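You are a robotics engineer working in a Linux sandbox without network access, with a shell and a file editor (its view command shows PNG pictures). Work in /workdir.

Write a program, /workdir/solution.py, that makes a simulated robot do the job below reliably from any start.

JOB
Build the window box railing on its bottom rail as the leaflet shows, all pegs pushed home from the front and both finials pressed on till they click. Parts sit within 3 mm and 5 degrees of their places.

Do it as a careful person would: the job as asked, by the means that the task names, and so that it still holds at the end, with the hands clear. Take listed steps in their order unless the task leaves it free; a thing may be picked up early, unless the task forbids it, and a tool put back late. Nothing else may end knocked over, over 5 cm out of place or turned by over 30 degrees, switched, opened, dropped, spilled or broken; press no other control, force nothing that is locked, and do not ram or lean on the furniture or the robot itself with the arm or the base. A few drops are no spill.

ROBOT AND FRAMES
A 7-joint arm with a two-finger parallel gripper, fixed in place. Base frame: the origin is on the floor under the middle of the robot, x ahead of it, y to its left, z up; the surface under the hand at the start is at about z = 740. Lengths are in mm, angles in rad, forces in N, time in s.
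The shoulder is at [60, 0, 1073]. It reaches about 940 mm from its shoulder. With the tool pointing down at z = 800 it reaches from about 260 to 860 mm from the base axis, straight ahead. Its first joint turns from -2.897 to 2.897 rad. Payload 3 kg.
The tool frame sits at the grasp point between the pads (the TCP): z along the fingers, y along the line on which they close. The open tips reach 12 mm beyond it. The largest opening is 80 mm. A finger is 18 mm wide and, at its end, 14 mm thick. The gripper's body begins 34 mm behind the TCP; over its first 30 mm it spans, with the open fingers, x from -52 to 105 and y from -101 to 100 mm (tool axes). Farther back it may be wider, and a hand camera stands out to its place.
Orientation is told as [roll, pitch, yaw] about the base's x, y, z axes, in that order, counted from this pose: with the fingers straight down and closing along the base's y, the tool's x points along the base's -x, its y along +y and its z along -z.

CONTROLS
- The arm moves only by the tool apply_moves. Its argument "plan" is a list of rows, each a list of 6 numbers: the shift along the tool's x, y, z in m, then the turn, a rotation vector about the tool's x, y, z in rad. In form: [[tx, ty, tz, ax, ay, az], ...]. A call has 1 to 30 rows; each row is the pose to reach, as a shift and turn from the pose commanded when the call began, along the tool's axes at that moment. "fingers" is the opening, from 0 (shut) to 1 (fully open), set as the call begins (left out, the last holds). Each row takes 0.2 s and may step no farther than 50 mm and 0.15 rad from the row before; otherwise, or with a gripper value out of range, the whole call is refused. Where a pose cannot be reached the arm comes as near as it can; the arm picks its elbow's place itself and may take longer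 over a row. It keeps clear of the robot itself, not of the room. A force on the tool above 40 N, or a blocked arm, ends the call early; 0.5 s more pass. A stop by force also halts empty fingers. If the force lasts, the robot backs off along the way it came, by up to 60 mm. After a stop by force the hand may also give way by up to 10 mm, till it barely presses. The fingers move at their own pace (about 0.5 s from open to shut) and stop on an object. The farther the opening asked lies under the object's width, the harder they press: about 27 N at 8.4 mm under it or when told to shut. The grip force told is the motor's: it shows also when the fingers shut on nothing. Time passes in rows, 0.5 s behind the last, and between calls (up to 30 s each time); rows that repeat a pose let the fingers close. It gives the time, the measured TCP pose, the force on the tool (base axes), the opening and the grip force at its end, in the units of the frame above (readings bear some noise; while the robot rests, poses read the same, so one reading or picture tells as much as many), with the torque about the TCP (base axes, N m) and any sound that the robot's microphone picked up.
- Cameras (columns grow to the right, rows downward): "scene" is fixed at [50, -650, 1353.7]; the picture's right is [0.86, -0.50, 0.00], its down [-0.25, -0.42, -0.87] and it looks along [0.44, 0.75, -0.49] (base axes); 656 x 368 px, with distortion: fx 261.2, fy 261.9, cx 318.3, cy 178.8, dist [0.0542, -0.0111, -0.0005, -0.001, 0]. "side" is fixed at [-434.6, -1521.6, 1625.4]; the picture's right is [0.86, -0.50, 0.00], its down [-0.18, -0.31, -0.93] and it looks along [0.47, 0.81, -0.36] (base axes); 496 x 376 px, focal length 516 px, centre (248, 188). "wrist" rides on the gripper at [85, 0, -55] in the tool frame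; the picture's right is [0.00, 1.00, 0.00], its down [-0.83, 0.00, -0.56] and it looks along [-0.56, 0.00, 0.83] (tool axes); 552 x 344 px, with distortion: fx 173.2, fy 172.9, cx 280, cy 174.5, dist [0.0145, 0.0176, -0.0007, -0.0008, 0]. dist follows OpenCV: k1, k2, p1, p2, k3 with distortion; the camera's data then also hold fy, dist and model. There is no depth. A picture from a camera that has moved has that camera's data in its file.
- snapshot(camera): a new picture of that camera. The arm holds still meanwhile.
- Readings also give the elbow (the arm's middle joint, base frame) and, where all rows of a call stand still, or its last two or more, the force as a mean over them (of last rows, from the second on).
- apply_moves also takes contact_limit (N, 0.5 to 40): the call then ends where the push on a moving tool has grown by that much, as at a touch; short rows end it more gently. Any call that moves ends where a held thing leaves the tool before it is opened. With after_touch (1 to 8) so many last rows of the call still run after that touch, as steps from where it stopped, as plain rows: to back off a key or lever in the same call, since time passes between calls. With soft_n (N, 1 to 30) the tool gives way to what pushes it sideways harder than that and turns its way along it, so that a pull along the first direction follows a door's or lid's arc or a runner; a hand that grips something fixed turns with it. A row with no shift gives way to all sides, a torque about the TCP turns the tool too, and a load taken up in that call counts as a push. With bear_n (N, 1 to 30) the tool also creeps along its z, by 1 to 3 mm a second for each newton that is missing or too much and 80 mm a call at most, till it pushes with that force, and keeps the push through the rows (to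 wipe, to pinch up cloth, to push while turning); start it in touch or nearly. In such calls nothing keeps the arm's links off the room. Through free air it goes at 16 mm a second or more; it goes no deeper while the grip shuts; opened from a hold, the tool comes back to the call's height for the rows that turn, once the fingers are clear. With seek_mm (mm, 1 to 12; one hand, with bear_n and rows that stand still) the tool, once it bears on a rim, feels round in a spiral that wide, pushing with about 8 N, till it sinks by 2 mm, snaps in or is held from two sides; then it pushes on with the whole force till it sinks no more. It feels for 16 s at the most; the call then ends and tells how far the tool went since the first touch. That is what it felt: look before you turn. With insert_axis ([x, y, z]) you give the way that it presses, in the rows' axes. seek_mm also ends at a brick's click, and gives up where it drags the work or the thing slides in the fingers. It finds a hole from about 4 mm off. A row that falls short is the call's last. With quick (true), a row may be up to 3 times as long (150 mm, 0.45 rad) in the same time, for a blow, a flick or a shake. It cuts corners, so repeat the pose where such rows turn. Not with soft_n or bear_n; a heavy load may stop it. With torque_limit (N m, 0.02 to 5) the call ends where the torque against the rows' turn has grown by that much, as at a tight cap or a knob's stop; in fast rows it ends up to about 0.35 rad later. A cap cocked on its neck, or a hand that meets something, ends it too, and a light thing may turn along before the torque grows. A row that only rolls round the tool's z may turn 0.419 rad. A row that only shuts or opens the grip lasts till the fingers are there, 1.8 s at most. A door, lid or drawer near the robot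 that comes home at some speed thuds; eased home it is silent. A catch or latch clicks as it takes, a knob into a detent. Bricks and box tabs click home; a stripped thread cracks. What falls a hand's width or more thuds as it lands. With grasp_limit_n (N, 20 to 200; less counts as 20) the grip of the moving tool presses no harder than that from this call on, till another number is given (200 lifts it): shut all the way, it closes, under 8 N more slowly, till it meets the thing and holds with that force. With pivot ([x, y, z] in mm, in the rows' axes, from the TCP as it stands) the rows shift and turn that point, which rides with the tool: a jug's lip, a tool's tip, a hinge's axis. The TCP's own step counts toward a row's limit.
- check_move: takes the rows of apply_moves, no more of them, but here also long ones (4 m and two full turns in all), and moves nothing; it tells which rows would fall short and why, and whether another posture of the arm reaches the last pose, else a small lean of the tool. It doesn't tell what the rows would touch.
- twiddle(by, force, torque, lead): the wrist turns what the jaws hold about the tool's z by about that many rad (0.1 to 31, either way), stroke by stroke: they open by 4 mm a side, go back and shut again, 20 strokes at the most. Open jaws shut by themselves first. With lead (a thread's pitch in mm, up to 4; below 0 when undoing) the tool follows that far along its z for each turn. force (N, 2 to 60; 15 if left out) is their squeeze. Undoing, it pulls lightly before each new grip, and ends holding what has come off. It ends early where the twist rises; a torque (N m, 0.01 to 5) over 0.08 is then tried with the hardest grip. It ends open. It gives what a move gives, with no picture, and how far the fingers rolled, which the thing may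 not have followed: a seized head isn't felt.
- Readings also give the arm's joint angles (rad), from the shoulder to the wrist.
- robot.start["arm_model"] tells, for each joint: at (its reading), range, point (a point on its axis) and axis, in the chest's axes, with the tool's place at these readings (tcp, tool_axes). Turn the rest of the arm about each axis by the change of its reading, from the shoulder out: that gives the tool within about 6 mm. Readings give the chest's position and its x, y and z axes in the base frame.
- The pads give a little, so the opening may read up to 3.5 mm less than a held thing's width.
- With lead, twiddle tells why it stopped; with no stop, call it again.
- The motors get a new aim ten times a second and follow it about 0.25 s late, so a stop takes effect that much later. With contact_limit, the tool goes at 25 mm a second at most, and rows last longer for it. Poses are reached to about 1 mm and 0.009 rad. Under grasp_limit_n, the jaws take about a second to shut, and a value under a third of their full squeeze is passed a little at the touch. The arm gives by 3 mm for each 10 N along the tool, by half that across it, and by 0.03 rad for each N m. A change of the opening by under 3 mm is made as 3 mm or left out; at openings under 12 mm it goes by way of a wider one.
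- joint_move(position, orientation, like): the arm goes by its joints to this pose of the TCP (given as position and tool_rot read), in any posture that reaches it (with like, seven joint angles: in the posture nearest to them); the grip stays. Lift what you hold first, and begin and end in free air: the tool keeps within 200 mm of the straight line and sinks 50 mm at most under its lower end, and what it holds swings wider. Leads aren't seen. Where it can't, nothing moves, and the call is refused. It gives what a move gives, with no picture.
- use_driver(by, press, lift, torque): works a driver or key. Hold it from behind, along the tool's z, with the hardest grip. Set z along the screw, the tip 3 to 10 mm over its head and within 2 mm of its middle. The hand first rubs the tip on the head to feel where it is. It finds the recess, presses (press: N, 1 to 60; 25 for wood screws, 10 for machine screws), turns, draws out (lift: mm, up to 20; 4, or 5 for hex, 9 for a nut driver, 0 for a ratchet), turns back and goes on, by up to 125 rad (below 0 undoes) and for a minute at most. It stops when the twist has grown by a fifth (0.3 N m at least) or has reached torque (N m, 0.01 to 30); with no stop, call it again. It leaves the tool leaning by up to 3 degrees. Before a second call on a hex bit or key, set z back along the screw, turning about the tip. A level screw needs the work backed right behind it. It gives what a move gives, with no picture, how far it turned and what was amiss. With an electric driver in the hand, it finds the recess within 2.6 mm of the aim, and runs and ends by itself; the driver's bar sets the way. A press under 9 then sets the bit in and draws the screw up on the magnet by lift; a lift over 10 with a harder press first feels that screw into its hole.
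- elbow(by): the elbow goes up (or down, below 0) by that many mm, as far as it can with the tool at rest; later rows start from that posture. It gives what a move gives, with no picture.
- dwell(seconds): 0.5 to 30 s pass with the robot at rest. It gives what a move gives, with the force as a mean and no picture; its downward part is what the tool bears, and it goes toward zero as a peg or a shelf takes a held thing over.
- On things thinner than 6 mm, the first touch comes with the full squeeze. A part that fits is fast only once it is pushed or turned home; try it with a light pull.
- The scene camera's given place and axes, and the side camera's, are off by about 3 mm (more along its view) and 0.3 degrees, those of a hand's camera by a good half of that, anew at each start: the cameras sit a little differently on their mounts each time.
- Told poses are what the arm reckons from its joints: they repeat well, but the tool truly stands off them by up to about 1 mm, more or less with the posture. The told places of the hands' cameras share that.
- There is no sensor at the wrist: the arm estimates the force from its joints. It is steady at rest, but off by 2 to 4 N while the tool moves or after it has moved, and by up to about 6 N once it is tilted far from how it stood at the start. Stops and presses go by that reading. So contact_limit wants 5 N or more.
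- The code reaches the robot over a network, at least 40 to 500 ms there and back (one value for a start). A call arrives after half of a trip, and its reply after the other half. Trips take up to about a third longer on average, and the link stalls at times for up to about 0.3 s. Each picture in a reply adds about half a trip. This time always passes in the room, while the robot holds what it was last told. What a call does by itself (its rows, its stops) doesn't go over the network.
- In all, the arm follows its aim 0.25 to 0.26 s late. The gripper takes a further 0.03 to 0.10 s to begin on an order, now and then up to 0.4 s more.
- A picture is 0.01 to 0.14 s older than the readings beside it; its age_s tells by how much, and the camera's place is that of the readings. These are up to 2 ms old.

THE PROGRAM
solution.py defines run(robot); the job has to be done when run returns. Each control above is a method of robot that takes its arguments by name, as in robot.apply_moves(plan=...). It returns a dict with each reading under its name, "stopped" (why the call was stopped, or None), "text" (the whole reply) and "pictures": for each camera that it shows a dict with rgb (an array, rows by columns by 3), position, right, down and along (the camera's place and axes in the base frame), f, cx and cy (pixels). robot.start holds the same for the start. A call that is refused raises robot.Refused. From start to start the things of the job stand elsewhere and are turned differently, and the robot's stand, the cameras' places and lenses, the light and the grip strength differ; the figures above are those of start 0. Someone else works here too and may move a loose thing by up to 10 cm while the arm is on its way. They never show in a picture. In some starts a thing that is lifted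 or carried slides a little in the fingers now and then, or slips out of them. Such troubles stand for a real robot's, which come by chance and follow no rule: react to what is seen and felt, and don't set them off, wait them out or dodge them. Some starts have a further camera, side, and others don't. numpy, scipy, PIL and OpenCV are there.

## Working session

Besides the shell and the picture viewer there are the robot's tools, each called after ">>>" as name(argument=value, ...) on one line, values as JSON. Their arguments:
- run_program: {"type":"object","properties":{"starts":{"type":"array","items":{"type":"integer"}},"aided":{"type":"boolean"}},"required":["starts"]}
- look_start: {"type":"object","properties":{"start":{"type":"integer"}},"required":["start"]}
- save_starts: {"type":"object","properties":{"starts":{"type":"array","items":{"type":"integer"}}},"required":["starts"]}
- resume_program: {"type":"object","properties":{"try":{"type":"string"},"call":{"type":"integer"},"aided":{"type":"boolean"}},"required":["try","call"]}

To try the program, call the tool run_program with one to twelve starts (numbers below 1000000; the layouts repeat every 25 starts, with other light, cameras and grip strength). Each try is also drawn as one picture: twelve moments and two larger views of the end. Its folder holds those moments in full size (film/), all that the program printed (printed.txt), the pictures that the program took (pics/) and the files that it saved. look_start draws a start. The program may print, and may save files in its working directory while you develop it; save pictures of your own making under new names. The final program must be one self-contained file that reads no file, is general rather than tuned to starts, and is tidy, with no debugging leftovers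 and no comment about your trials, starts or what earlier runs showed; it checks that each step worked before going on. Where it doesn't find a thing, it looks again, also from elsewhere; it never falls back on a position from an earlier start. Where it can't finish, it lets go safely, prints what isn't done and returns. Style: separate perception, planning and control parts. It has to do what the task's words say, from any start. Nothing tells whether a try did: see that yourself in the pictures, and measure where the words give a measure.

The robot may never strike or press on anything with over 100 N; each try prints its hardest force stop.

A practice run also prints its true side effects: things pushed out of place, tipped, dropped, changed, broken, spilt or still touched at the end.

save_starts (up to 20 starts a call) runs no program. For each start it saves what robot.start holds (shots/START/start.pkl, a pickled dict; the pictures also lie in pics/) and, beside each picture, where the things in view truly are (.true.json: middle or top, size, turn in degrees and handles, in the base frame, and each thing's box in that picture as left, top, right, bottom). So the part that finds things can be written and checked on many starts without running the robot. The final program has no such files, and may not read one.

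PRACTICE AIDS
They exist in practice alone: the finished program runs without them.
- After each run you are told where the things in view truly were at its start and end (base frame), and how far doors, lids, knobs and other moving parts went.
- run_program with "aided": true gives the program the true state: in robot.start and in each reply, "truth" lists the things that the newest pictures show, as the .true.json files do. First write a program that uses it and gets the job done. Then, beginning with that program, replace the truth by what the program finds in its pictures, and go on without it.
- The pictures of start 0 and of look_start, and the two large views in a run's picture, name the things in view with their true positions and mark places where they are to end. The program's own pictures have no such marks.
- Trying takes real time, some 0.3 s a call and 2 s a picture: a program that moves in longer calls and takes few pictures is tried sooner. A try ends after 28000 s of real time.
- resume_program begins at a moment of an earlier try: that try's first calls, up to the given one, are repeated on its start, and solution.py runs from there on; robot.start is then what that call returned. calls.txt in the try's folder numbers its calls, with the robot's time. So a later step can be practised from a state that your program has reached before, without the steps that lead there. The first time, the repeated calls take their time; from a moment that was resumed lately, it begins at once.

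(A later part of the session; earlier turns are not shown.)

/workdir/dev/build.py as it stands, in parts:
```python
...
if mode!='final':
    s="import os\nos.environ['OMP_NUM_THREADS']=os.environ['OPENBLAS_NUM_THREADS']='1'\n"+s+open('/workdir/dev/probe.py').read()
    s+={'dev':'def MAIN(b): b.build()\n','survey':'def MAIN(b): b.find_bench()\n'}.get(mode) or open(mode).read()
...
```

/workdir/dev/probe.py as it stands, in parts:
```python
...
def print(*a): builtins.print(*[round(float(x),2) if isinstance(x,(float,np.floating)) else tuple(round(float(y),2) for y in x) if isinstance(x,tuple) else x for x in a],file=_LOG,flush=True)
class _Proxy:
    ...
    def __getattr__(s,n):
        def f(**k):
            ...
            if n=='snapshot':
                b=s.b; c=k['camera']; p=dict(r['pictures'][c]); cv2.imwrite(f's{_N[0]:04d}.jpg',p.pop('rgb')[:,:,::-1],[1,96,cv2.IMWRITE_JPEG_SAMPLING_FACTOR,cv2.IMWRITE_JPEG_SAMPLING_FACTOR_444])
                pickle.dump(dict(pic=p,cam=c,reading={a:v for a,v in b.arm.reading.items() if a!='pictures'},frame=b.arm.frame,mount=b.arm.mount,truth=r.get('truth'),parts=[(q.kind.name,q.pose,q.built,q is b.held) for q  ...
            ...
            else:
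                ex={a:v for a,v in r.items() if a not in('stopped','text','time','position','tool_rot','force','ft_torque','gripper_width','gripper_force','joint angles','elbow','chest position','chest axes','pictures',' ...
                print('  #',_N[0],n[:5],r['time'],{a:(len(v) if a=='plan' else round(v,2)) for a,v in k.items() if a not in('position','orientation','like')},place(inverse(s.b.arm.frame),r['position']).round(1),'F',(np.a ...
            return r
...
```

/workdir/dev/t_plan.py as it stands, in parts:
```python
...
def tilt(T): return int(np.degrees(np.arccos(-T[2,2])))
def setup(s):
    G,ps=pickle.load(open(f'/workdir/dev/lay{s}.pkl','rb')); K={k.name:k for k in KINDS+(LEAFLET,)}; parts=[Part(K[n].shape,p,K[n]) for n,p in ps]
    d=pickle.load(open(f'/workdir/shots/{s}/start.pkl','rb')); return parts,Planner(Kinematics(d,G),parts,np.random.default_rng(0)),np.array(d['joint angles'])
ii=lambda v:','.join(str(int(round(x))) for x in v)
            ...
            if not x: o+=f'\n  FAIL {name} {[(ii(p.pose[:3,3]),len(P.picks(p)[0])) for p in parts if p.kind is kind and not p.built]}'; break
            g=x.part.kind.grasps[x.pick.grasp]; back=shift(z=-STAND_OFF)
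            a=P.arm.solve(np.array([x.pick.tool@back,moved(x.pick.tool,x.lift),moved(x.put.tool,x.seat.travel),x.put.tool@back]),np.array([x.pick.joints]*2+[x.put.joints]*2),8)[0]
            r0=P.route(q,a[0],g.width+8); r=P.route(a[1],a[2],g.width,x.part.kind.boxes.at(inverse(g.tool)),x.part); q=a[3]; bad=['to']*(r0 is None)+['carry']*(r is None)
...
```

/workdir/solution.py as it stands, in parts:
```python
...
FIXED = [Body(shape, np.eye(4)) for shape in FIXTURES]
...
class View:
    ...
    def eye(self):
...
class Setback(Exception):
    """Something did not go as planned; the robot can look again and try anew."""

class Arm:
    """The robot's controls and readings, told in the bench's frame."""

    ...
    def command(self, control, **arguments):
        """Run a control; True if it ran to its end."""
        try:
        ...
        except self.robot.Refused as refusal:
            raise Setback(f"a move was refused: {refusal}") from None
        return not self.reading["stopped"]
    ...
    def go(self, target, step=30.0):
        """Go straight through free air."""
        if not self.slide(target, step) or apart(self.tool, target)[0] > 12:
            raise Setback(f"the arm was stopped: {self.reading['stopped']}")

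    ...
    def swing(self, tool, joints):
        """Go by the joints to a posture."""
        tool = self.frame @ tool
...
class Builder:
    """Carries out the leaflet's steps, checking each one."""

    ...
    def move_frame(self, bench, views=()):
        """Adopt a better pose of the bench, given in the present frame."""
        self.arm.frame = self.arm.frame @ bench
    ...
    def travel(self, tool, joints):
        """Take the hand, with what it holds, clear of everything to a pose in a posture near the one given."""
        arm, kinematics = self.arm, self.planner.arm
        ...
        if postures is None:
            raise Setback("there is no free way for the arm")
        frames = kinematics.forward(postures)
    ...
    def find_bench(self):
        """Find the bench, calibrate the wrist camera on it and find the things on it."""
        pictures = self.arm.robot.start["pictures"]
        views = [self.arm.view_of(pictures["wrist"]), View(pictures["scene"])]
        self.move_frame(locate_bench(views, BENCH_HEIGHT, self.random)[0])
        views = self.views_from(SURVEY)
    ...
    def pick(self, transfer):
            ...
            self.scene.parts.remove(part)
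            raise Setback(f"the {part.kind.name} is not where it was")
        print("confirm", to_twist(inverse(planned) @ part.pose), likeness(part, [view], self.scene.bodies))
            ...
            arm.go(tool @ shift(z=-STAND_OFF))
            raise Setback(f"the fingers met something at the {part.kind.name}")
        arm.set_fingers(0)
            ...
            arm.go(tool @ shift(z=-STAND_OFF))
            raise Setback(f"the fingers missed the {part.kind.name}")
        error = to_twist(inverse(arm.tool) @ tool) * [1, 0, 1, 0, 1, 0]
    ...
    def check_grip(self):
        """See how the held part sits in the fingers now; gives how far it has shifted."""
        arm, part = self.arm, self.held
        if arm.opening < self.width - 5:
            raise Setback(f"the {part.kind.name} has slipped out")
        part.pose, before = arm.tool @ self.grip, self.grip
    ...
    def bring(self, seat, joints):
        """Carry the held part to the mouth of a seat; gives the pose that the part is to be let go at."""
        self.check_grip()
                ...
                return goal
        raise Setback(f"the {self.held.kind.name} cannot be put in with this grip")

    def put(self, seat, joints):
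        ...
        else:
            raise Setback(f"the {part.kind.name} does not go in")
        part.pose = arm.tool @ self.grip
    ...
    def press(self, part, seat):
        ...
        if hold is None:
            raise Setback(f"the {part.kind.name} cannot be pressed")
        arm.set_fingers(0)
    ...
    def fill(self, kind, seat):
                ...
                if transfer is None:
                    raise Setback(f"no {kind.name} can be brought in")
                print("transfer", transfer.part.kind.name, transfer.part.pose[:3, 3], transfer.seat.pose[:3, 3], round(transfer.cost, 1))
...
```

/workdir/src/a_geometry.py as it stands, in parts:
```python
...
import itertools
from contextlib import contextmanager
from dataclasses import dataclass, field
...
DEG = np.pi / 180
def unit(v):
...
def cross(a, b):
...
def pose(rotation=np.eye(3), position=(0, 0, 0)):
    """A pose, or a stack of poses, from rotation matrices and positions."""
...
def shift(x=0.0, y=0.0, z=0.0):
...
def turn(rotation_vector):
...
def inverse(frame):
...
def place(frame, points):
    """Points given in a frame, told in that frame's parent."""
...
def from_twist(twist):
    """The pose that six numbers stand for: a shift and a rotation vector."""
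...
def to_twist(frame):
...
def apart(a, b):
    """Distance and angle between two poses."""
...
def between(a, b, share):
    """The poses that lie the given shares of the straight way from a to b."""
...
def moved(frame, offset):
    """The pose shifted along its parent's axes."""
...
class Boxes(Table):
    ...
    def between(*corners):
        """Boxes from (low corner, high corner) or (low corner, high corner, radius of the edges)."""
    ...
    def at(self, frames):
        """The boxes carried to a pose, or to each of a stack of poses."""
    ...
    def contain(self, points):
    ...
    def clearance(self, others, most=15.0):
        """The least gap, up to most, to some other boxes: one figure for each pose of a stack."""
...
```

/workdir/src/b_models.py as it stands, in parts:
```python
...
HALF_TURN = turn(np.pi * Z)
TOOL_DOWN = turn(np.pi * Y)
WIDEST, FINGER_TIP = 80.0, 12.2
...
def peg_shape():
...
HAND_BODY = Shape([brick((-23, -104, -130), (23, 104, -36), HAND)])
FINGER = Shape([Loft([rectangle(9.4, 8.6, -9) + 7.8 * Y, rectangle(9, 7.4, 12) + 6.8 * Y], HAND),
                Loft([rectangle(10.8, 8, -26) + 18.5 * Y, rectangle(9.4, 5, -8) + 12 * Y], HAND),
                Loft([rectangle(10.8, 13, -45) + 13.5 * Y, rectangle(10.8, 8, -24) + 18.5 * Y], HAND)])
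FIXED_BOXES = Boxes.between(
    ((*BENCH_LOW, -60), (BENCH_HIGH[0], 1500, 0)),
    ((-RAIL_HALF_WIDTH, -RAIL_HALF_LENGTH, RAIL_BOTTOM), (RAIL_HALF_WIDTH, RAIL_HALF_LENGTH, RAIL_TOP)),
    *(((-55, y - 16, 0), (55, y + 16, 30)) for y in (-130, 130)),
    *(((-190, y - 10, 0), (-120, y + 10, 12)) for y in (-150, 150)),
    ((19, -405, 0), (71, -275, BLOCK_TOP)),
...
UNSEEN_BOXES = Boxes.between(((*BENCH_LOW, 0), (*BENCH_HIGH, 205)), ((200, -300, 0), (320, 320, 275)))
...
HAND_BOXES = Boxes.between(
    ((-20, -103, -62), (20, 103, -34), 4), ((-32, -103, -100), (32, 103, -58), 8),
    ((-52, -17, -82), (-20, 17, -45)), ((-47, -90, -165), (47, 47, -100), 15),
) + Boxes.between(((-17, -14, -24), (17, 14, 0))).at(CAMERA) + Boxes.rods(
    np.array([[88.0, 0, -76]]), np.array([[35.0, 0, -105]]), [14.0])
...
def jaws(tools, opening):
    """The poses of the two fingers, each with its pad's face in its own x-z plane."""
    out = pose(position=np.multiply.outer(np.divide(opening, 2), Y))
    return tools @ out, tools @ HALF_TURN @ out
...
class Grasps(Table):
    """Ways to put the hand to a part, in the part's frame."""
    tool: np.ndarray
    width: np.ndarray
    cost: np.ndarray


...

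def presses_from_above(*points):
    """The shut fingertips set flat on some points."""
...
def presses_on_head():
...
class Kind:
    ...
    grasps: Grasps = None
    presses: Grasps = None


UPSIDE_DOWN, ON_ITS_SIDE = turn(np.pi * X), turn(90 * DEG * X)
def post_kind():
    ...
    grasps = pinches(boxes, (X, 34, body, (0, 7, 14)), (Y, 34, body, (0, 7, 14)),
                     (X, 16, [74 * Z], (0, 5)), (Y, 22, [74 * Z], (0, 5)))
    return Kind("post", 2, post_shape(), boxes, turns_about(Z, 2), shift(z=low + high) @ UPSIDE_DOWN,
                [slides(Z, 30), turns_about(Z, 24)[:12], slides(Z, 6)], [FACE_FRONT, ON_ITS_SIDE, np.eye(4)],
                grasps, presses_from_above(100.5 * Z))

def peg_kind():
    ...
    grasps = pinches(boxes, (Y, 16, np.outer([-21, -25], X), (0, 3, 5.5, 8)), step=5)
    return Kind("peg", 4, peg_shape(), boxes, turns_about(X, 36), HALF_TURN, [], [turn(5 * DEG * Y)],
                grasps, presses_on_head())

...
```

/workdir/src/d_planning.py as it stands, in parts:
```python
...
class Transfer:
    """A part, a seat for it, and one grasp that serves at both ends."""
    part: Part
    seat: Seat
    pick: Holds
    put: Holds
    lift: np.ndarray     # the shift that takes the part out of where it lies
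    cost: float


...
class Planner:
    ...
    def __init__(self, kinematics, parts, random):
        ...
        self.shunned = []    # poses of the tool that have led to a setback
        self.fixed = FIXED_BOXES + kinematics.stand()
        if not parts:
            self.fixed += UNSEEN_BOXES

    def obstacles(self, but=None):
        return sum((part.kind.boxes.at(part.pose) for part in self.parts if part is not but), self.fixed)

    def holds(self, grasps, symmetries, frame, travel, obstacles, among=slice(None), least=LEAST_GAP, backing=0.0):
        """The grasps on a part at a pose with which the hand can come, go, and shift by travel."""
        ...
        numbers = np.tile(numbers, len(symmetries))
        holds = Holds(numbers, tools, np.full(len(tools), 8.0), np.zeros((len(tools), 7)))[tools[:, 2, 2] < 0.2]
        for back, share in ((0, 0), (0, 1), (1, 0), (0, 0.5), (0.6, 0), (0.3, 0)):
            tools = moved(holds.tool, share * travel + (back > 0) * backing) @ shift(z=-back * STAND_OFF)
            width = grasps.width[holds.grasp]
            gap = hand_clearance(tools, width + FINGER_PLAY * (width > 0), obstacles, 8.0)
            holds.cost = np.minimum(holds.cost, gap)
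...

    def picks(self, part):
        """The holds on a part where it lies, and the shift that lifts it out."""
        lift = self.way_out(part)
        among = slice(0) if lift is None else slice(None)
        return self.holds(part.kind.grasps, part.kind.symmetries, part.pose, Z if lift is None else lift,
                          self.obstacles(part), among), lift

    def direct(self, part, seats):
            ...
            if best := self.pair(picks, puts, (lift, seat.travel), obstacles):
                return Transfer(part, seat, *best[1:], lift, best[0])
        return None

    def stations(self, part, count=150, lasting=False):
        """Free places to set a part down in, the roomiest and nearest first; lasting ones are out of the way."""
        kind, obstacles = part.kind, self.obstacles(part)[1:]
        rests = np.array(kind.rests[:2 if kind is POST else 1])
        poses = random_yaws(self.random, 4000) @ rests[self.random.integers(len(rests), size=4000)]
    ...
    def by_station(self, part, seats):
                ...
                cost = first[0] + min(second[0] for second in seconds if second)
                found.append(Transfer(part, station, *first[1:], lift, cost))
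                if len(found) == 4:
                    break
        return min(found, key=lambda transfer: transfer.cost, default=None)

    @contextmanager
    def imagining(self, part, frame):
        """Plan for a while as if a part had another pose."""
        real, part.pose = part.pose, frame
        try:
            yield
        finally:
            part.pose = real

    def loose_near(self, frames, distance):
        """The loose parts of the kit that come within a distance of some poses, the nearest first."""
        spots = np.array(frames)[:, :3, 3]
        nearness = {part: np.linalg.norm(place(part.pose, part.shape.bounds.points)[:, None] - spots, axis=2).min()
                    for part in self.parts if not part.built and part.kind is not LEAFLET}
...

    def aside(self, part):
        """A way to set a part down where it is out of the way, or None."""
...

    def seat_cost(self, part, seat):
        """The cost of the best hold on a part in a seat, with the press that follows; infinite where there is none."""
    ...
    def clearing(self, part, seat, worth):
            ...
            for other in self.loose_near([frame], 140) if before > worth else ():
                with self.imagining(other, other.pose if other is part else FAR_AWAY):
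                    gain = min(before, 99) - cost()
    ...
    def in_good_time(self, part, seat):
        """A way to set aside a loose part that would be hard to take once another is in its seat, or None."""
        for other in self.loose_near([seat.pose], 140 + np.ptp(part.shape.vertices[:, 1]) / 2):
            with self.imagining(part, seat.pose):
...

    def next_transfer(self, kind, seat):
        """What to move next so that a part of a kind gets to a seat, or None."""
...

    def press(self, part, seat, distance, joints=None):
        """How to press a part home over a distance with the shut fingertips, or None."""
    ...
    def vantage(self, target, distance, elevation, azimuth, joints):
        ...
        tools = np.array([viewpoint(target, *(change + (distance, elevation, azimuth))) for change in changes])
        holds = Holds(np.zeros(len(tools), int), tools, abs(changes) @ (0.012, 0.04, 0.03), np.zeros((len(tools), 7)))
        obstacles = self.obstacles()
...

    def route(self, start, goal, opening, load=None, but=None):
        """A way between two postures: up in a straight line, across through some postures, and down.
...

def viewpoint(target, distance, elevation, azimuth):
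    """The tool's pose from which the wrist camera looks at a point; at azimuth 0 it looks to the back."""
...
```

View /workdir/v/a.png

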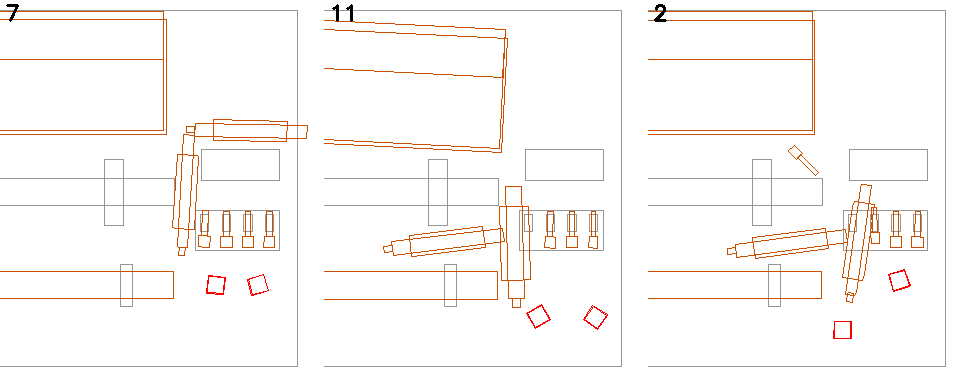

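```bash
cd /workdir/dev; cat > why.py <<'EOF'
from t_plan import *
def why(P,p,frame=None,travel=40*Z,n=6,g=None):
    ob=P.obstacles(p); g=g or p.kind.grasps; frame=p.pose if frame is None else frame
    tools=(frame@p.kind.symmetries[:,None]@g.tool).reshape(-1,4,4); idx=np.tile(np.arange(len(g)),len(p.kind.symmetries)); m=tools[:,2,2]<.2; tools,idx=tools[m],idx[m]; w=g.width[idx]+FINGER_PLAY*(g.width[idx]>0)
    sets=[tools,moved(tools,travel),tools@shift(z=-50)]
    gap=np.min([hand_clearance(t,w,ob,8.) for t in sets],0)
    for i in np.argsort(-gap)[:n]:
        bl=[]
        for k in range(len(ob)):
            for j,t in enumerate(sets):
                h=HAND_BOXES.at(t[i:i+1]).clearance(ob[k:k+1])[0]; f=min(FINGER_BOXES.at(x).clearance(ob[k:k+1])[0] for x in jaws(t[i:i+1],w[i:i+1]))
                if min(h,f)<max(gap[i]+.5,1): bl.append((ii(ob.poses[k,:3,3]),j,'H' if h<f else 'F',round(float(min(h,f)),1)))
        print('  gap',gap[i].round(1),'g',ii(g.tool[idx[i]][:3,3]),'w',g.width[idx[i]],'z',tools[i][:3,2].round(2),'x',tools[i][:3,0].round(2),bl[:4])
if __name__=='__main__':
  for s,kind,near in ((7,POST,(102,-351)),(2,PEG,(51,-200))):
    parts,P,q=setup(s); p=min([p for p in parts if p.kind is kind],key=lambda p:np.linalg.norm(p.pose[:2,3]-near))
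    for o in parts:
        if o.kind is POST and o is not p: o.pose=FAR_AWAY
    why(P,p)
EOF
python why.py
```

```text
  gap -5.2 g 5,0,75 w 22 z [ 0.02 -0.17 -0.98] x [ 0.02  0.98 -0.17] [('45,-340,20', 0, 'F', -5.2)]
  gap -5.4 g -5,0,74 w 22 z [ 0.02 -0.   -1.  ] x [-0.02 -1.    0.  ] [('45,-340,20', 0, 'F', -5.4)]
  gap -5.4 g 5,0,74 w 22 z [ 0.02 -0.   -1.  ] x [ 0.02  1.   -0.  ] [('45,-340,20', 0, 'F', -5.4)]
  gap -5.6 g -5,0,75 w 22 z [ 0.02 -0.17 -0.98] x [-0.02 -0.98  0.17] [('45,-340,20', 0, 'F', -5.2), ('191,-2,133', 0, 'H', -5.6)]
  gap -5.8 g 9,0,-63 w 34 z [ 0.03  0.77 -0.64] x [-0.01  0.64  0.77] [('45,-340,20', 0, 'F', -5.8)]
  gap -5.8 g -9,0,-63 w 34 z [ 0.03  0.77 -0.64] x [ 0.01 -0.64 -0.77] [('45,-340,20', 0, 'F', -5.8)]
  gap -2.5 g -21,0,-8 w 16 z [-0.16  0.27 -0.95] x [-0.71 -0.7  -0.08] [('6,532,-30', 0, 'F', -2.5), ('191,-2,133', 0, 'H', -1.9)]
  gap -2.8 g -24,0,-8 w 16 z [-0.1   0.33 -0.94] x [-0.73 -0.67 -0.16] [('6,532,-30', 0, 'F', -2.8), ('191,-2,133', 0, 'H', -1.2)]
  gap -3.1 g -20,0,-8 w 16 z [-0.1   0.33 -0.94] x [-0.73 -0.67 -0.16] [('6,532,-30', 0, 'F', -3.1), ('0,0,40', 0, 'H', -0.1)]
  gap -3.4 g -24,0,-8 w 16 z [-0.03  0.38 -0.92] x [-0.73 -0.64 -0.24] [('6,532,-30', 0, 'F', -3.4), ('0,0,40', 0, 'H', -1.8)]
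  gap -3.7 g -20,0,-8 w 16 z [-0.03  0.38 -0.92] x [-0.73 -0.64 -0.24] [('6,532,-30', 0, 'F', -3.7), ('0,0,40', 0, 'H', -3.2)]
  gap -4.0 g -22,0,-8 w 16 z [-0.1   0.09 -0.99] x [-0.71 -0.71  0.01] [('0,0,40', 0, 'H', -4.0), ('191,-2,133', 0, 'H', -2.2)]
```

```bash
cd /workdir && python - <<'EOF'
p='src/b_models.py'; s=open(p).read()
s=s.replace('''def presses_from_above(''','''def rough_pinches(boxes, tools):
    """Grasps that meet a part at a slant or at its very end: good enough to get it out of a tight spot."""
    tools = tools.reshape(-1, 4, 4)
    points = np.mgrid[-10:11:5, -39:40:1.0, -8:13:5].reshape(3, -1).T
    inside = boxes.contain(points @ tools[:, :3, :3].transpose(0, 2, 1) + tools[:, None, :3, 3])
    grasps = Grasps(tools, 2 * (inside * abs(points[:, 1])).max(1) + 1, np.zeros(len(tools)))
    return grasps[inside.any(1) & (hand_clearance(tools, grasps.width + 6, boxes) > 1.5)]


def presses_from_above(''')
s=s.replace('''    presses: Grasps = None
''','''    presses: Grasps = None
    rough: Grasps = None
''')
s=s.replace('''                     (X, 16, [74 * Z], (0, 5)), (Y, 22, [74 * Z], (0, 5)))
''','''                     (X, 16, [74 * Z, -84 * Z], (0, 5)), (Y, 22, [74 * Z, -84 * Z], (0, 5)))
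    level = pinches(boxes, (X, 34, np.outer([-50, -20, 10, 38, 92], Z), (0, 7)), step=20).tool
''')
s=s.replace('''grasps, presses_from_above(100.5 * Z))''','''grasps, presses_from_above(100.5 * Z), rough_pinches(boxes, turns_about(Z, 16)[:8, None] @ level))''')
s=s.replace('''    return Kind("peg", 4, peg_shape(), boxes, turns_about(X, 36), HALF_TURN, [], [turn(5 * DEG * Y)],
                grasps, presses_on_head())''','''    level = pinches(boxes, (Y, 16, [-21 * X], (5.5, 8)), step=15).tool
    skews = turn(np.outer([-45, -30, -15, 15, 30, 45], DEG * Z))
    return Kind("peg", 4, peg_shape(), boxes, turns_about(X, 36), HALF_TURN, [], [turn(5 * DEG * Y)],
                grasps, presses_on_head(), rough_pinches(boxes, level[:, None] @ skews))''')
open(p,'w').write(s)

p='src/d_planning.py'; s=open(p).read()
s=s.replace('''    tool: np.ndarray
    cost: np.ndarray
    joints: np.ndarray''','''    tool: np.ndarray
    width: np.ndarray
    cost: np.ndarray
    joints: np.ndarray''')
s=s.replace('''    """A part, a seat for it, and one grasp that serves at both ends."""
    part: Part
    seat: Seat
    pick: Holds
    put: Holds
    lift: np.ndarray     # the shift that takes the part out of where it lies
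    cost: float
''','''    """A part, a seat for it, and one grasp that serves at both ends; without a seat it is only taken up."""
    part: Part
    lift: np.ndarray     # the shift that takes the part out of where it lies
    cost: float
    pick: Holds
    put: Holds = None
    seat: Seat = None
''')
s=s.replace("Transfer(part, seat, *best[1:], lift, best[0])","Transfer(part, lift, *best, seat)")
s=s.replace("Transfer(part, station, *first[1:], lift, cost)","Transfer(part, lift, cost, *first[1:], station)")
s=s.replace('''        holds = Holds(numbers, tools, np.full(len(tools), 8.0), np.zeros((len(tools), 7)))[tools[:, 2, 2] < 0.2]''','''        holds = Holds(numbers, tools, grasps.width[numbers], np.full(len(tools), 8.0), np.zeros((len(tools), 7)))
        holds = holds[tools[:, 2, 2] < 0.2]''')
s=s.replace('''            width = grasps.width[holds.grasp]
            gap = hand_clearance(tools, width + FINGER_PLAY * (width > 0), obstacles, 8.0)''','''            gap = hand_clearance(tools, holds.width + FINGER_PLAY * (holds.width > 0), obstacles, 8.0)''')
s=s.replace('''        holds = Holds(np.zeros(len(tools), int), tools, abs(changes) @ (0.012, 0.04, 0.03), np.zeros((len(tools), 7)))''','''        blank = np.zeros(len(tools), int)
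        holds = Holds(blank, tools, blank, abs(changes) @ (0.012, 0.04, 0.03), np.zeros((len(tools), 7)))''')
s=s.replace('''    def picks(self, part):
        """The holds on a part where it lies, and the shift that lifts it out."""
        lift = self.way_out(part)
        among = slice(0) if lift is None else slice(None)
        return self.holds(part.kind.grasps, part.kind.symmetries, part.pose, Z if lift is None else lift,
                          self.obstacles(part), among), lift
''','''    def picks(self, part, grasps=None):
        """The holds on a part where it lies, and the shift that lifts it out."""
        lift = self.way_out(part)
        among = slice(0) if lift is None else slice(None)
        return self.holds(grasps or part.kind.grasps, part.kind.symmetries, part.pose, Z if lift is None else lift,
                          self.obstacles(part), among), lift
''')
s=s.replace('''    def stations(self, part, count=150, lasting=False):''','''    def stations(self, part, count=150, lasting=False, as_it_is=False):''')
s=s.replace('''        rests = np.array(kind.rests[:2 if kind is POST else 1])''','''        rests = np.array([pose(part.pose[:3, :3])] if as_it_is else kind.rests[:2 if kind is POST else 1])''')
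a=s.index("    @contextmanager"); b=s.index("    def loose_near(")
s=s[:a]+'''    @contextmanager
    def imagining(self, poses):
        """Plan for a while as if some parts had other poses."""
        real = {part: part.pose for part in poses}
        for part, frame in poses.items():
            part.pose = frame
        try:
            yield
        finally:
            for part, frame in real.items():
                part.pose = frame

'''+s[b:]
a=s.index("    def aside("); b=s.index("    def seat_cost(")
s=s[:a]+'''    def take_up(self, part, grasps=None):
        """The best way just to take a part up, or None."""
        picks, lift = self.picks(part, grasps)
        best = self.best_hold(picks, lift, self.obstacles(part)) if len(picks) else None
        return best and Transfer(part, lift, best.cost, best)

    def aside(self, part):
        """A way to get a part to where it is out of the way, or None."""
        return (self.direct(part, self.stations(part, 40, lasting=True)) or self.take_up(part)
                or (part.kind.rough and self.take_up(part, part.kind.rough)))

    def pick_cost(self, part):
        """The cost of the best hold on a part where it lies; infinite where there is none."""
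        return getattr(self.take_up(part), "cost", np.inf)

'''+s[b:]
s=s.replace("with self.imagining(other, other.pose if other is part else FAR_AWAY):","with self.imagining({} if other is part else {other: FAR_AWAY}):")
a=s.index("        for other in self.loose_near([seat.pose], 140 +"); b=s.index("    def next_transfer(")
s=s[:a]+'''        near = self.loose_near([seat.pose], 140 + np.ptp(part.shape.vertices[:, 1]) / 2)
        for other in (other for other in near if other is not part):
            rest = {loose: FAR_AWAY for loose in self.loose_near([other.pose], np.inf) if loose is not other}
            with self.imagining(rest | {part: seat.pose}):
                later = self.pick_cost(other)
            with self.imagining(rest):
                harder = later > 3 and later >= self.pick_cost(other) + 1.5
            if harder and (transfer := self.aside(other)):
                return transfer
        return None

'''+s[b:]
s=s.replace('''    def press(self, part, seat, distance''','''    def set_down(self, part, grip, width, joints):
        """A free place for the part in the hand and how to bring it there, or None."""
        for lasting, as_it_is in ((True, False), (False, False), (False, True)):
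            for station in self.stations(part, 60, lasting, as_it_is):
                if put := self.put(part, grip, width, station, joints):
                    return station, put
        return None

    def press(self, part, seat, distance''')
s=s.replace('''def viewpoint(''','''def settled_grasp(kind, grasp, opening):
    """The grasp that a rough one has become, told by the opening that the fingers have stopped at."""
    fitting = kind.grasps.tool[abs(kind.grasps.width - 0.7 - opening) < 2.2]
    if not len(fitting):
        return grasp
    tools = (kind.symmetries[:, None] @ fitting).reshape(-1, 4, 4)
    distance, angle = apart(grasp, tools)
    return tools[np.argmin(distance + 40 * angle)]


def viewpoint(''')
open(p,'w').write(s)
EOF
cat > src/e_control.py <<'EOF'
# ======================================================================================
# CONTROL
# ======================================================================================

BENCH_HEIGHT = 740.0

# Viewpoints: the point looked at, and the camera's distance, elevation and azimuth in degrees.
SURVEY = (((-60, 310, 0), 400, 75, 0), ((-80, 100, 0), 400, 65, 70), ((-60, -260, 0), 380, 68, 75),
          ((170, -320, 0), 390, 70, 55), ((130, -320, 0), 380, 65, 0), ((-130, -300, 0), 350, 85, 0),
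          ((110, -330, 0), 390, 72, -65), ((-90, -200, 0), 390, 65, -70), ((-60, 0, 0), 360, 78, 0))
CLOSE_SEARCH = (((-200, 330, 0), 290, 80, 20), ((120, 330, 0), 380, 72, 0), ((60, 120, 0), 370, 86, -70),
                ((60, -120, 0), 370, 86, 70), ((-80, 130, 20), 290, 55, 0), ((-80, -110, 20), 290, 55, 0),
                ((-200, -120, 0), 290, 88, 0), ((-70, -330, 0), 250, 60, 20), ((-160, -340, 0), 260, 75, -50),
                ((170, -340, 0), 280, 80, 25))
INSPECTION = (((-20, -170, 150), 270, 35, 20), ((-20, 0, 140), 300, 40, 0), ((-20, 170, 150), 270, 40, 15))

# Where to try when a part misses a mouth, in steps across and along the line the fingers close on.
HOPS = ((0, 0), (0, 0), (1, 0), (-1, 0), (0, 1), (0, -1), (1, 1), (-1, -1), (1, -1), (-1, 1),
        (2, 0), (-2, 0), (2, 1), (-2, -1), (2, -1), (-2, 1), (0, 2), (0, -2), (3, 0), (-3, 0))
TOUCH = 8.0          # the push that counts as a touch, in N
HOME = 2.0           # how far from its place a part may be found
ROUNDS = 14          # how many transfers and setbacks one seat may take


class Setback(Exception):
    """Something did not go as planned; the robot can look again and try anew."""


class Arm:
    """The robot's controls and readings, told in the bench's frame."""

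    def __init__(self, robot):
        self.robot, self.reading = robot, robot.start
        self.frame, self.mount = np.eye(4), np.eye(4)
        self.aim = self.tool     # the pose that the arm was last told to hold
        self.clicks, self.tints = 0, []

    @property
    def tool(self):
        rotation = Rotation.from_euler("xyz", self.reading["tool_rot"]).as_matrix()
        return inverse(self.frame) @ pose(rotation, self.reading["position"]) @ TOOL_DOWN

    @property
    def joints(self):
        return np.array(self.reading["joint angles"])

    @property
    def opening(self):
        return self.reading["gripper_width"]

    def reframe(self, frame):
        self.frame, self.aim = self.frame @ frame, inverse(frame) @ self.aim

    def command(self, control, **arguments):
        """Run a control; True if it ran to its end."""
        try:
            self.reading = control(**arguments)
        except self.robot.Refused as refusal:
            raise Setback(f"a move was refused: {refusal}") from None
        self.clicks += "click" in self.reading["text"]
        return not self.reading["stopped"]

    def slide(self, target, step, **limits):
        """Go straight to a pose in rows of a given length; True unless something stops the tool."""
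        distance, angle = apart(self.aim, target)
        count = 1 + int(max(distance / step, angle / 0.12))
        for poses in np.array_split(between(self.aim, target, np.arange(1, count + 1) / count), 1 + count // 31):
            rows = to_twist(inverse(self.aim) @ poses) * np.repeat([1e-3, 1], 3)
            if not self.command(self.robot.apply_moves, plan=rows.tolist(), **limits):
                line = between(self.aim, poses[-1], np.linspace(0, 1, 400))
                distance, angle = apart(self.tool, line)
                self.aim = line[np.argmin(distance + 30 * angle)] if distance.min() < 4 else self.tool
                return False
            self.aim = poses[-1]
        return True

    def go(self, target, step=30.0):
        """Go straight through free air."""
        if not self.slide(target, step) or apart(self.tool, target)[0] > 12:
            raise Setback(f"the arm was stopped: {self.reading['stopped']}")

    def line_up(self, target):
        """Go to a pose, and make up for it if the arm sags or has drifted."""
        self.go(target, 12.0)
        if apart(self.tool, target)[0] > 1.0:
            self.go(moved(self.aim, (target - self.tool)[:3, 3] * 0.8))

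    def feel(self, target, way, force, step=3.0, beyond=0.0):
        """Go along a way till level with a pose, or till a push bars it; gives how far short the tool stops."""
        short = (target - self.tool)[:3, 3] @ way
        end = moved(self.aim, (short + beyond) * way)
        for attempt in range(6):
            arrived = self.slide(end, step, contact_limit=force)
            before, short = short, (target - self.tool)[:3, 3] @ way
            if arrived or short < 0.3 or (attempt and before - short < 0.8):
                break
        return short

    def swing(self, tool, joints):
        """Go by the joints to a posture."""
        told = self.frame @ tool
        orientation = Rotation.from_matrix((told @ TOOL_DOWN)[:3, :3]).as_euler("xyz")
        arrived = self.command(self.robot.joint_move, position=told[:3, 3].tolist(),
                               orientation=orientation.tolist(), like=joints.tolist())
        self.aim = tool if arrived else self.tool
        if not arrived:
            raise Setback(f"the arm was stopped: {self.reading['stopped']}")

    def set_fingers(self, opening):
        self.command(self.robot.apply_moves, plan=[[0.0] * 6], fingers=float(np.clip(opening / WIDEST, 0, 1)))

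    def view_of(self, picture):
        self.tints.append(colour_cast(picture["rgb"]))
        hand = [Body(HAND_BODY, self.tool)] + [Body(FINGER, jaw) for jaw in jaws(self.tool, self.opening)]
        view = View(picture, hand, np.median(self.tints[:12], 0))
        view.pose = inverse(self.frame) @ view.pose @ self.mount
        return view

    def look(self):
        return self.view_of(self.robot.snapshot(camera="wrist")["pictures"]["wrist"])


class Builder:
    """Carries out the leaflet's steps, checking each one."""

    def __init__(self, robot):
        self.arm = Arm(robot)
        self.random = np.random.default_rng(1)
        self.scene = Scene(self.random)
        self.planner = None
        self.held, self.grip, self.width = None, None, 0.0
        self.filled = {}

    # ---- getting about

    def move_frame(self, bench, views=()):
        """Adopt a better pose of the bench, given in the present frame."""
        self.arm.reframe(bench)
        for view in views:
            view.reframe(bench)
        self.planner = Planner(Kinematics(self.arm.robot.start, self.arm.frame), self.scene.parts, self.random)

    def travel(self, tool, joints):
        """Take the hand, with what it holds, clear of everything to a pose in a posture near the one given."""
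        arm = self.arm
        if self.planner.in_line(arm.joints, tool, joints):
            return arm.go(tool, 12.0)
        load = self.held and self.held.kind.boxes.at(self.grip)
        postures = self.planner.route(arm.joints, self.planner.posture(tool, joints), arm.opening, load, self.held)
        if postures is None:
            raise Setback("there is no free way for the arm")
        frames = self.planner.arm.forward(postures)
        if apart(arm.tool, frames[0])[0] > 5:
            arm.go(frames[0])
        for frame, posture in zip(frames[1:], postures[1:]):
            arm.swing(frame, posture)
        arm.go(tool, 22.0)

    # ---- looking

    def views_from(self, viewpoints):
        """Pictures from those of some viewpoints that the empty hand can get to."""
        views = []
        for spot in viewpoints:
            if vantage := self.planner.vantage(*spot, self.arm.joints):
                with suppress(Setback):
                    self.travel(vantage.tool, vantage.joints)
                    if self.arm.opening < WIDEST - 5:
                        self.arm.set_fingers(WIDEST)
                    views.append(self.arm.look())
        if not views:
            raise Setback("the camera cannot get a view")
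        return views

    def find_bench(self):
        """Find the bench, calibrate the wrist camera on it and find the things on it."""
        pictures = self.arm.robot.start["pictures"]
        views = [self.arm.view_of(pictures["wrist"]), View(pictures["scene"])]
        for _ in range(3):
            self.move_frame(locate_bench(views, np.eye(4), BENCH_HEIGHT, self.random)[0])
            views = self.views_from(SURVEY)
            found, _ = Backdrop(views, []).best_poses(np.eye(4)[None], *bench_pattern(self.random, 600, 12),
                                                      np.array([60, 60, 0, 0, 0, 0.12]), self.random)
            self.move_frame(found[0], views)
            bench, self.arm.mount, match = calibrate(views, FIXED)
            self.move_frame(bench)
            print("bench", match, to_twist(self.arm.frame), to_twist(self.arm.mount))
            if match > 0.55:
                return self.scene.update(views)
            for view in views:
                view.reframe(inverse(self.arm.frame))
            self.move_frame(inverse(self.arm.frame))
            self.arm.mount = np.eye(4)
        raise Setback("the bottom rail is not found")

    def survey(self, wanted=None):
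        """Look over the whole bench, and more closely if a part of the wanted kind is not seen."""
        views = self.views_from(SURVEY)
        self.scene.update(views)
        if wanted and self.scene.missing(wanted):
            self.scene.update(views + self.views_from(CLOSE_SEARCH))
        self.filled = {seat: part for seat, part in self.filled.items() if part in self.scene.parts}

    def check(self, part, doubt=1.5):
        """See where a part is: from where the hand stands or, failing that, from two more sides."""
        view = self.arm.look()
        if not self.scene.confirm(part, [view], doubt):
            print("doubt", likeness(part, [view], self.scene.bodies))
            spots = [(part.pose[:3, 3], 210, 55, azimuth) for azimuth in (-30, 30)]
            if not self.scene.confirm(part, self.views_from(spots), doubt):
                self.scene.parts.remove(part)
                raise Setback(f"the {part.kind.name} is not where it should be")

    # ---- handling

    def pick(self, transfer):
        """Take a part up; False if it lies otherwise than was planned for."""
        arm, part, hold, planned = self.arm, transfer.part, transfer.pick, transfer.part.pose
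        grasp = inverse(planned) @ hold.tool
        arm.set_fingers(self.planner.opening(hold.tool, hold.width, part))
        self.travel(hold.tool @ shift(z=-STAND_OFF), hold.joints)
        view = arm.look()
        if not self.scene.confirm(part, [view]):
            print("doubt", likeness(part, [view], self.scene.bodies))
            self.scene.parts.remove(part)
            raise Setback(f"the {part.kind.name} is not where it was")
        if part.kind is POST:
            self.scene.tell_ends(part, view)
        print("confirm", to_twist(inverse(planned) @ part.pose), likeness(part, [view], self.scene.bodies))
        distance, angle = apart(planned, part.pose)
        if distance > 4 or angle > 0.1:
            return False
        tool = part.pose @ grasp
        arm.line_up(tool @ shift(z=-26))
        if arm.feel(tool, tool[:3, 2], TOUCH) > 2.5:
            self.let_go(arm.opening)
            raise Setback(f"the fingers met something at the {part.kind.name}")
        arm.set_fingers(0)
        if -4 < arm.opening - hold.width < 2:
            grasp = grasp @ from_twist(to_twist(inverse(tool) @ arm.tool) * [1, 0, 1, 0, 1, 0])
        elif transfer.seat is None and 6 < arm.opening < hold.width:
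            grasp = settled_grasp(part.kind, grasp, arm.opening)
        else:
            self.let_go(max(hold.width, arm.opening) + 8)
            raise Setback(f"the fingers missed the {part.kind.name}")
        self.held, self.grip, self.width = part, inverse(grasp), arm.opening + 0.7
        arm.go(moved(arm.aim, transfer.lift), 8.0)
        return True

    def let_go(self, opening):
        """Open the fingers and draw them back."""
        self.arm.set_fingers(opening)
        self.held = None
        self.arm.go(self.arm.aim @ shift(z=-STAND_OFF), 10.0)

    def check_grip(self):
        """See how the held part sits in the fingers now; gives how far it has shifted."""
        arm, part = self.arm, self.held
        if arm.opening < min(self.width / 2, self.width - 5):
            raise Setback(f"the {part.kind.name} has slipped out")
        part.pose, before = arm.tool @ self.grip, self.grip
        view = arm.look()
        self.scene.in_hand(part, arm.tool, view)
        self.grip = inverse(arm.tool) @ part.pose
        print("grip", to_twist(self.grip @ inverse(before)), likeness(part, [view], self.scene.bodies))
        return np.linalg.norm(place(self.grip, part.shape.vertices) - place(before, part.shape.vertices), axis=1).max()

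    def bring(self, seat, joints):
        """Carry the held part to the mouth of a seat; gives the pose that the part is to be let go at."""
        for _ in range(4):
            put = self.planner.put(self.held, self.grip, self.width, seat, joints)
            if put is None:
                break
            goal, joints = put.tool @ self.grip, put.joints
            self.travel(moved(put.tool, seat.travel), put.joints)
            if self.check_grip() < 4:
                return goal
        raise Setback(f"the {self.held.kind.name} cannot be put in with this grip")

    def put(self, seat, joints):
        """Put the held part in a seat, feeling for the mouth, and see that it stays."""
        arm, part = self.arm, self.held
        goal, stroke = self.bring(seat, joints), seat.depth - seat.short
        across = unit(cross(arm.tool[:3, 1], seat.way))
        for hop in HOPS if stroke else HOPS[:1]:
            tool = moved(goal, seat.catch * (hop[0] * across + hop[1] * cross(seat.way, across))) @ inverse(self.grip)
            arm.line_up(moved(tool, seat.travel))
            short = arm.feel(tool, seat.way, TOUCH, beyond=0.0 if seat.short else 3.0)
            if 1.5 < short < stroke - 2.5:
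                short = arm.feel(tool, seat.way, seat.force, beyond=0.0 if seat.short else 3.0)
            print("put", hop, round(short, 1))
            if short < max(5.0, 0.4 * stroke):
                break
            arm.go(moved(arm.aim, seat.travel + short * seat.way), 8.0)
            self.check_grip()
        else:
            raise Setback(f"the {part.kind.name} does not go in")
        part.pose = moved(goal, -max(short, 0) * seat.way) if stroke else arm.tool @ self.grip
        self.let_go(self.planner.opening(arm.tool, self.width, part))
        self.check(part)
        print("placed", to_twist(inverse(goal) @ part.pose))

    def set_down(self):
        """Put the held part on a free spot."""
        plan = self.planner.set_down(self.held, self.grip, self.width, self.arm.joints)
        if plan is None:
            raise Setback(f"there is no place for the {self.held.kind.name}")
        self.put(plan[0], plan[1].joints)

    def press(self, part, seat):
        """Press a part home with the shut fingertips."""
        arm, gap = self.arm, max(seat.misfit(part)[0], 0.0)
        home = Seat(moved(seat.pose, (part.pose - seat.pose)[:3, 3] + gap * seat.way), seat.way, hover=8.0)
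        hold = self.planner.press(part, home, gap, arm.joints)
        if hold is None:
            raise Setback(f"the {part.kind.name} cannot be pressed")
        start = moved(hold.tool, -(gap + home.hover) * seat.way)
        arm.set_fingers(0)
        self.travel(start @ shift(z=-20), hold.joints)
        arm.line_up(start)
        for force in (10, 20, 30, 38):
            short = arm.feel(hold.tool, seat.way, force, 2.0, beyond=8.0)
            print("press", force, round(short, 1), arm.clicks)
        part.pose = moved(part.pose, (gap - max(short, 0)) * seat.way)
        arm.go(moved(arm.aim, -home.hover * seat.way), 8.0)
        arm.go(arm.aim @ shift(z=-STAND_OFF), 15.0)
        arm.set_fingers(40)
        self.check(part)
        print("pressed", seat.misfit(part))

    def recover(self, kind):
        """Get the hand free after a setback, and look again."""
        for _ in range(3):
            if self.held and self.arm.opening < min(self.width / 2, self.width - 5):
                self.scene.parts.remove(self.held)
                self.held = None
            if self.held:
                with suppress(Setback):
                    self.check_grip()
                    self.set_down()
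        if self.held:
            raise Setback(f"the {self.held.kind.name} cannot be set down")
        self.survey(kind)

    # ---- the job

    def advance(self, kind, seat):
        """Do the next thing toward filling a seat."""
        part = next((part for part in self.scene.parts if part.kind is kind and seat.holds(part)), None)
        if part:
            if seat.fast or seat.misfit(part)[0] > HOME:
                self.press(part, seat)
            if seat.misfit(part)[0] < HOME + 1:
                part.built, self.filled[seat] = True, part
            return
        transfer = self.planner.next_transfer(kind, seat)
        if transfer is None:
            raise Setback(f"no {kind.name} can be brought in")
        print("transfer", transfer.part.kind.name, transfer.part.pose[:3, 3], transfer.seat and transfer.seat.pose[:3, 3], round(transfer.cost, 1))
        hold = transfer.pick
        try:
            if self.pick(transfer):
                hold = transfer.put or hold
                self.check_grip()
                self.put(transfer.seat, hold.joints) if transfer.seat else self.set_down()
        except Setback:
            self.planner.shunned.append(hold.tool)
            raise

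    def fill(self, kind, seat):
        for _ in range(ROUNDS):
            if seat in self.filled:
                return
            try:
                self.advance(kind, seat)
            except Setback as setback:
                print("SETBACK", setback)
                self.recover(kind)
        if seat not in self.filled:
            raise Setback(f"the {kind.name} could not be put in its place")

    def build(self):
        self.find_bench()
        for name, kind, seats in STEPS:
            for seat in seats:
                self.fill(kind, seat)
        views = self.views_from(INSPECTION)
        for seat, part in self.filled.items():
            ok = self.scene.confirm(part, views, 1.0)
            print("final", part.kind.name, ok, seat.misfit(part), likeness(part, views, self.scene.bodies))


def run(robot):
    Builder(robot).build()


EOF
python - <<'EOF'
p='/workdir/src/a_geometry.py'; s=open(p).read()
s=s.replace("import contextmanager","import contextmanager, suppress"); open(p,'w').write(s)
p='/workdir/src/e_control.py'; s=open(p).read()
s=s.replace("locate_bench(views, np.eye(4), BENCH_HEIGHT","locate_bench(views, BENCH_HEIGHT"); open(p,'w').write(s)
p='/workdir/src/d_planning.py'; s=open(p).read()
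s=s.replace('''        self.fixed = FIXED_BOXES + kinematics.stand()
        if not parts:
            self.fixed += UNSEEN_BOXES

    def obstacles(self, but=None):
        return sum((part.kind.boxes.at(part.pose) for part in self.parts if part is not but), self.fixed)
''','''        self.fixed = FIXED_BOXES + kinematics.stand()

    def obstacles(self, but=None):
        """The bulk of everything but one part, the bench top first."""
        if not self.parts:
            return self.fixed + UNSEEN_BOXES
        return sum((part.kind.boxes.at(part.pose) for part in self.parts if part is not but), self.fixed)
''')
s=s.replace('''    def route(self''','''    def in_line(self, start, tool, joints):
        """Whether a pose is so near that the arm can go straight to it, in the posture that it has."""
        distance, angle = apart(self.arm.forward(start), tool)
        return distance < 14 and angle < 0.12 and abs(self.posture(tool, joints) - start).max() < 0.5

    def route(self''')
open(p,'w').write(s)
p='/workdir/dev/probe.py'; s=open(p).read()
s=s.replace("'pictures','truth') and 'stopped' not in a","'pictures','truth') and 'joints allow' not in a and 'stopped' not in a").replace("(r['stopped'] or '')[:110]","(r['stopped'] or '').replace('the force on the tool changed by as much as was asked; the commanded pose now lies on the ro','CONTACT')[:110].split('CONTACT')[0]")
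open(p,'w').write(s)
p='/workdir/dev/t_plan.py'; s=open(p).read()
s=s.replace("g=x.part.kind.grasps[x.pick.grasp]; back","g=Grasps(inverse(x.part.pose)@x.pick.tool,x.pick.width,0); back")
s=s.replace("            a=P.arm.solve(","""            if x.seat is None:
                o+=f'\\n  rough {x.part.kind.name} w{g.width} tilt {tilt(x.pick.tool)}'; g.tool=settled_grasp(x.part.kind,g.tool,15.3 if x.part.kind is PEG else g.width-1); x.seat,x.put=P.set_down(x.part,inverse(g.tool),g.width,x.pick.joints)
                if x.part.kind is POST: x.seat=P.stations(x.part,5,True)[0]
            a=P.arm.solve(""")
open(p,'w').write(s)
EOF
cd dev; (python t_plan.py 2 > /tmp/a.txt 2>&1 &); timeout 560 python t_plan.py 7 11; cat /tmp/a.txt
```

```text
== 7
  post -6,-249,20 > 0,200,130 c2.6 tilt 9,80 1s 
  post 102,-351,17 > 189,-322,17 c3.5 tilt 10,10 4s 
  post 189,-322,17 > 0,-200,130 c2.6 tilt 10,100 2s  | total 39
== 11
  post -84,-140,17 > -255,101,17 c3.4 tilt 1,0 2s 
  post -255,101,17 > 0,200,130 c1.9 tilt 19,70 1s 
  rough post w49.0 tilt 9
  post -92,-258,30 > -237,-155,17 c0.1 tilt 9,9 3s 
  post -237,-155,17 > 0,-200,130 c1.7 tilt 19,70 1s 
  FAIL upper pegs [] | total 28
== 2
  post -87,-290,34 > 0,200,130 c1.6 tilt 6,99 1s 
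  post -86,-172,17 > 0,-200,130 c3.3 tilt 0,89 5s 
  peg -63,-353,21 > -10,-200,45 c1.8 tilt 27,22 9s 
  FAIL upper pegs [('51,-200,8', 0)] | total 59
```

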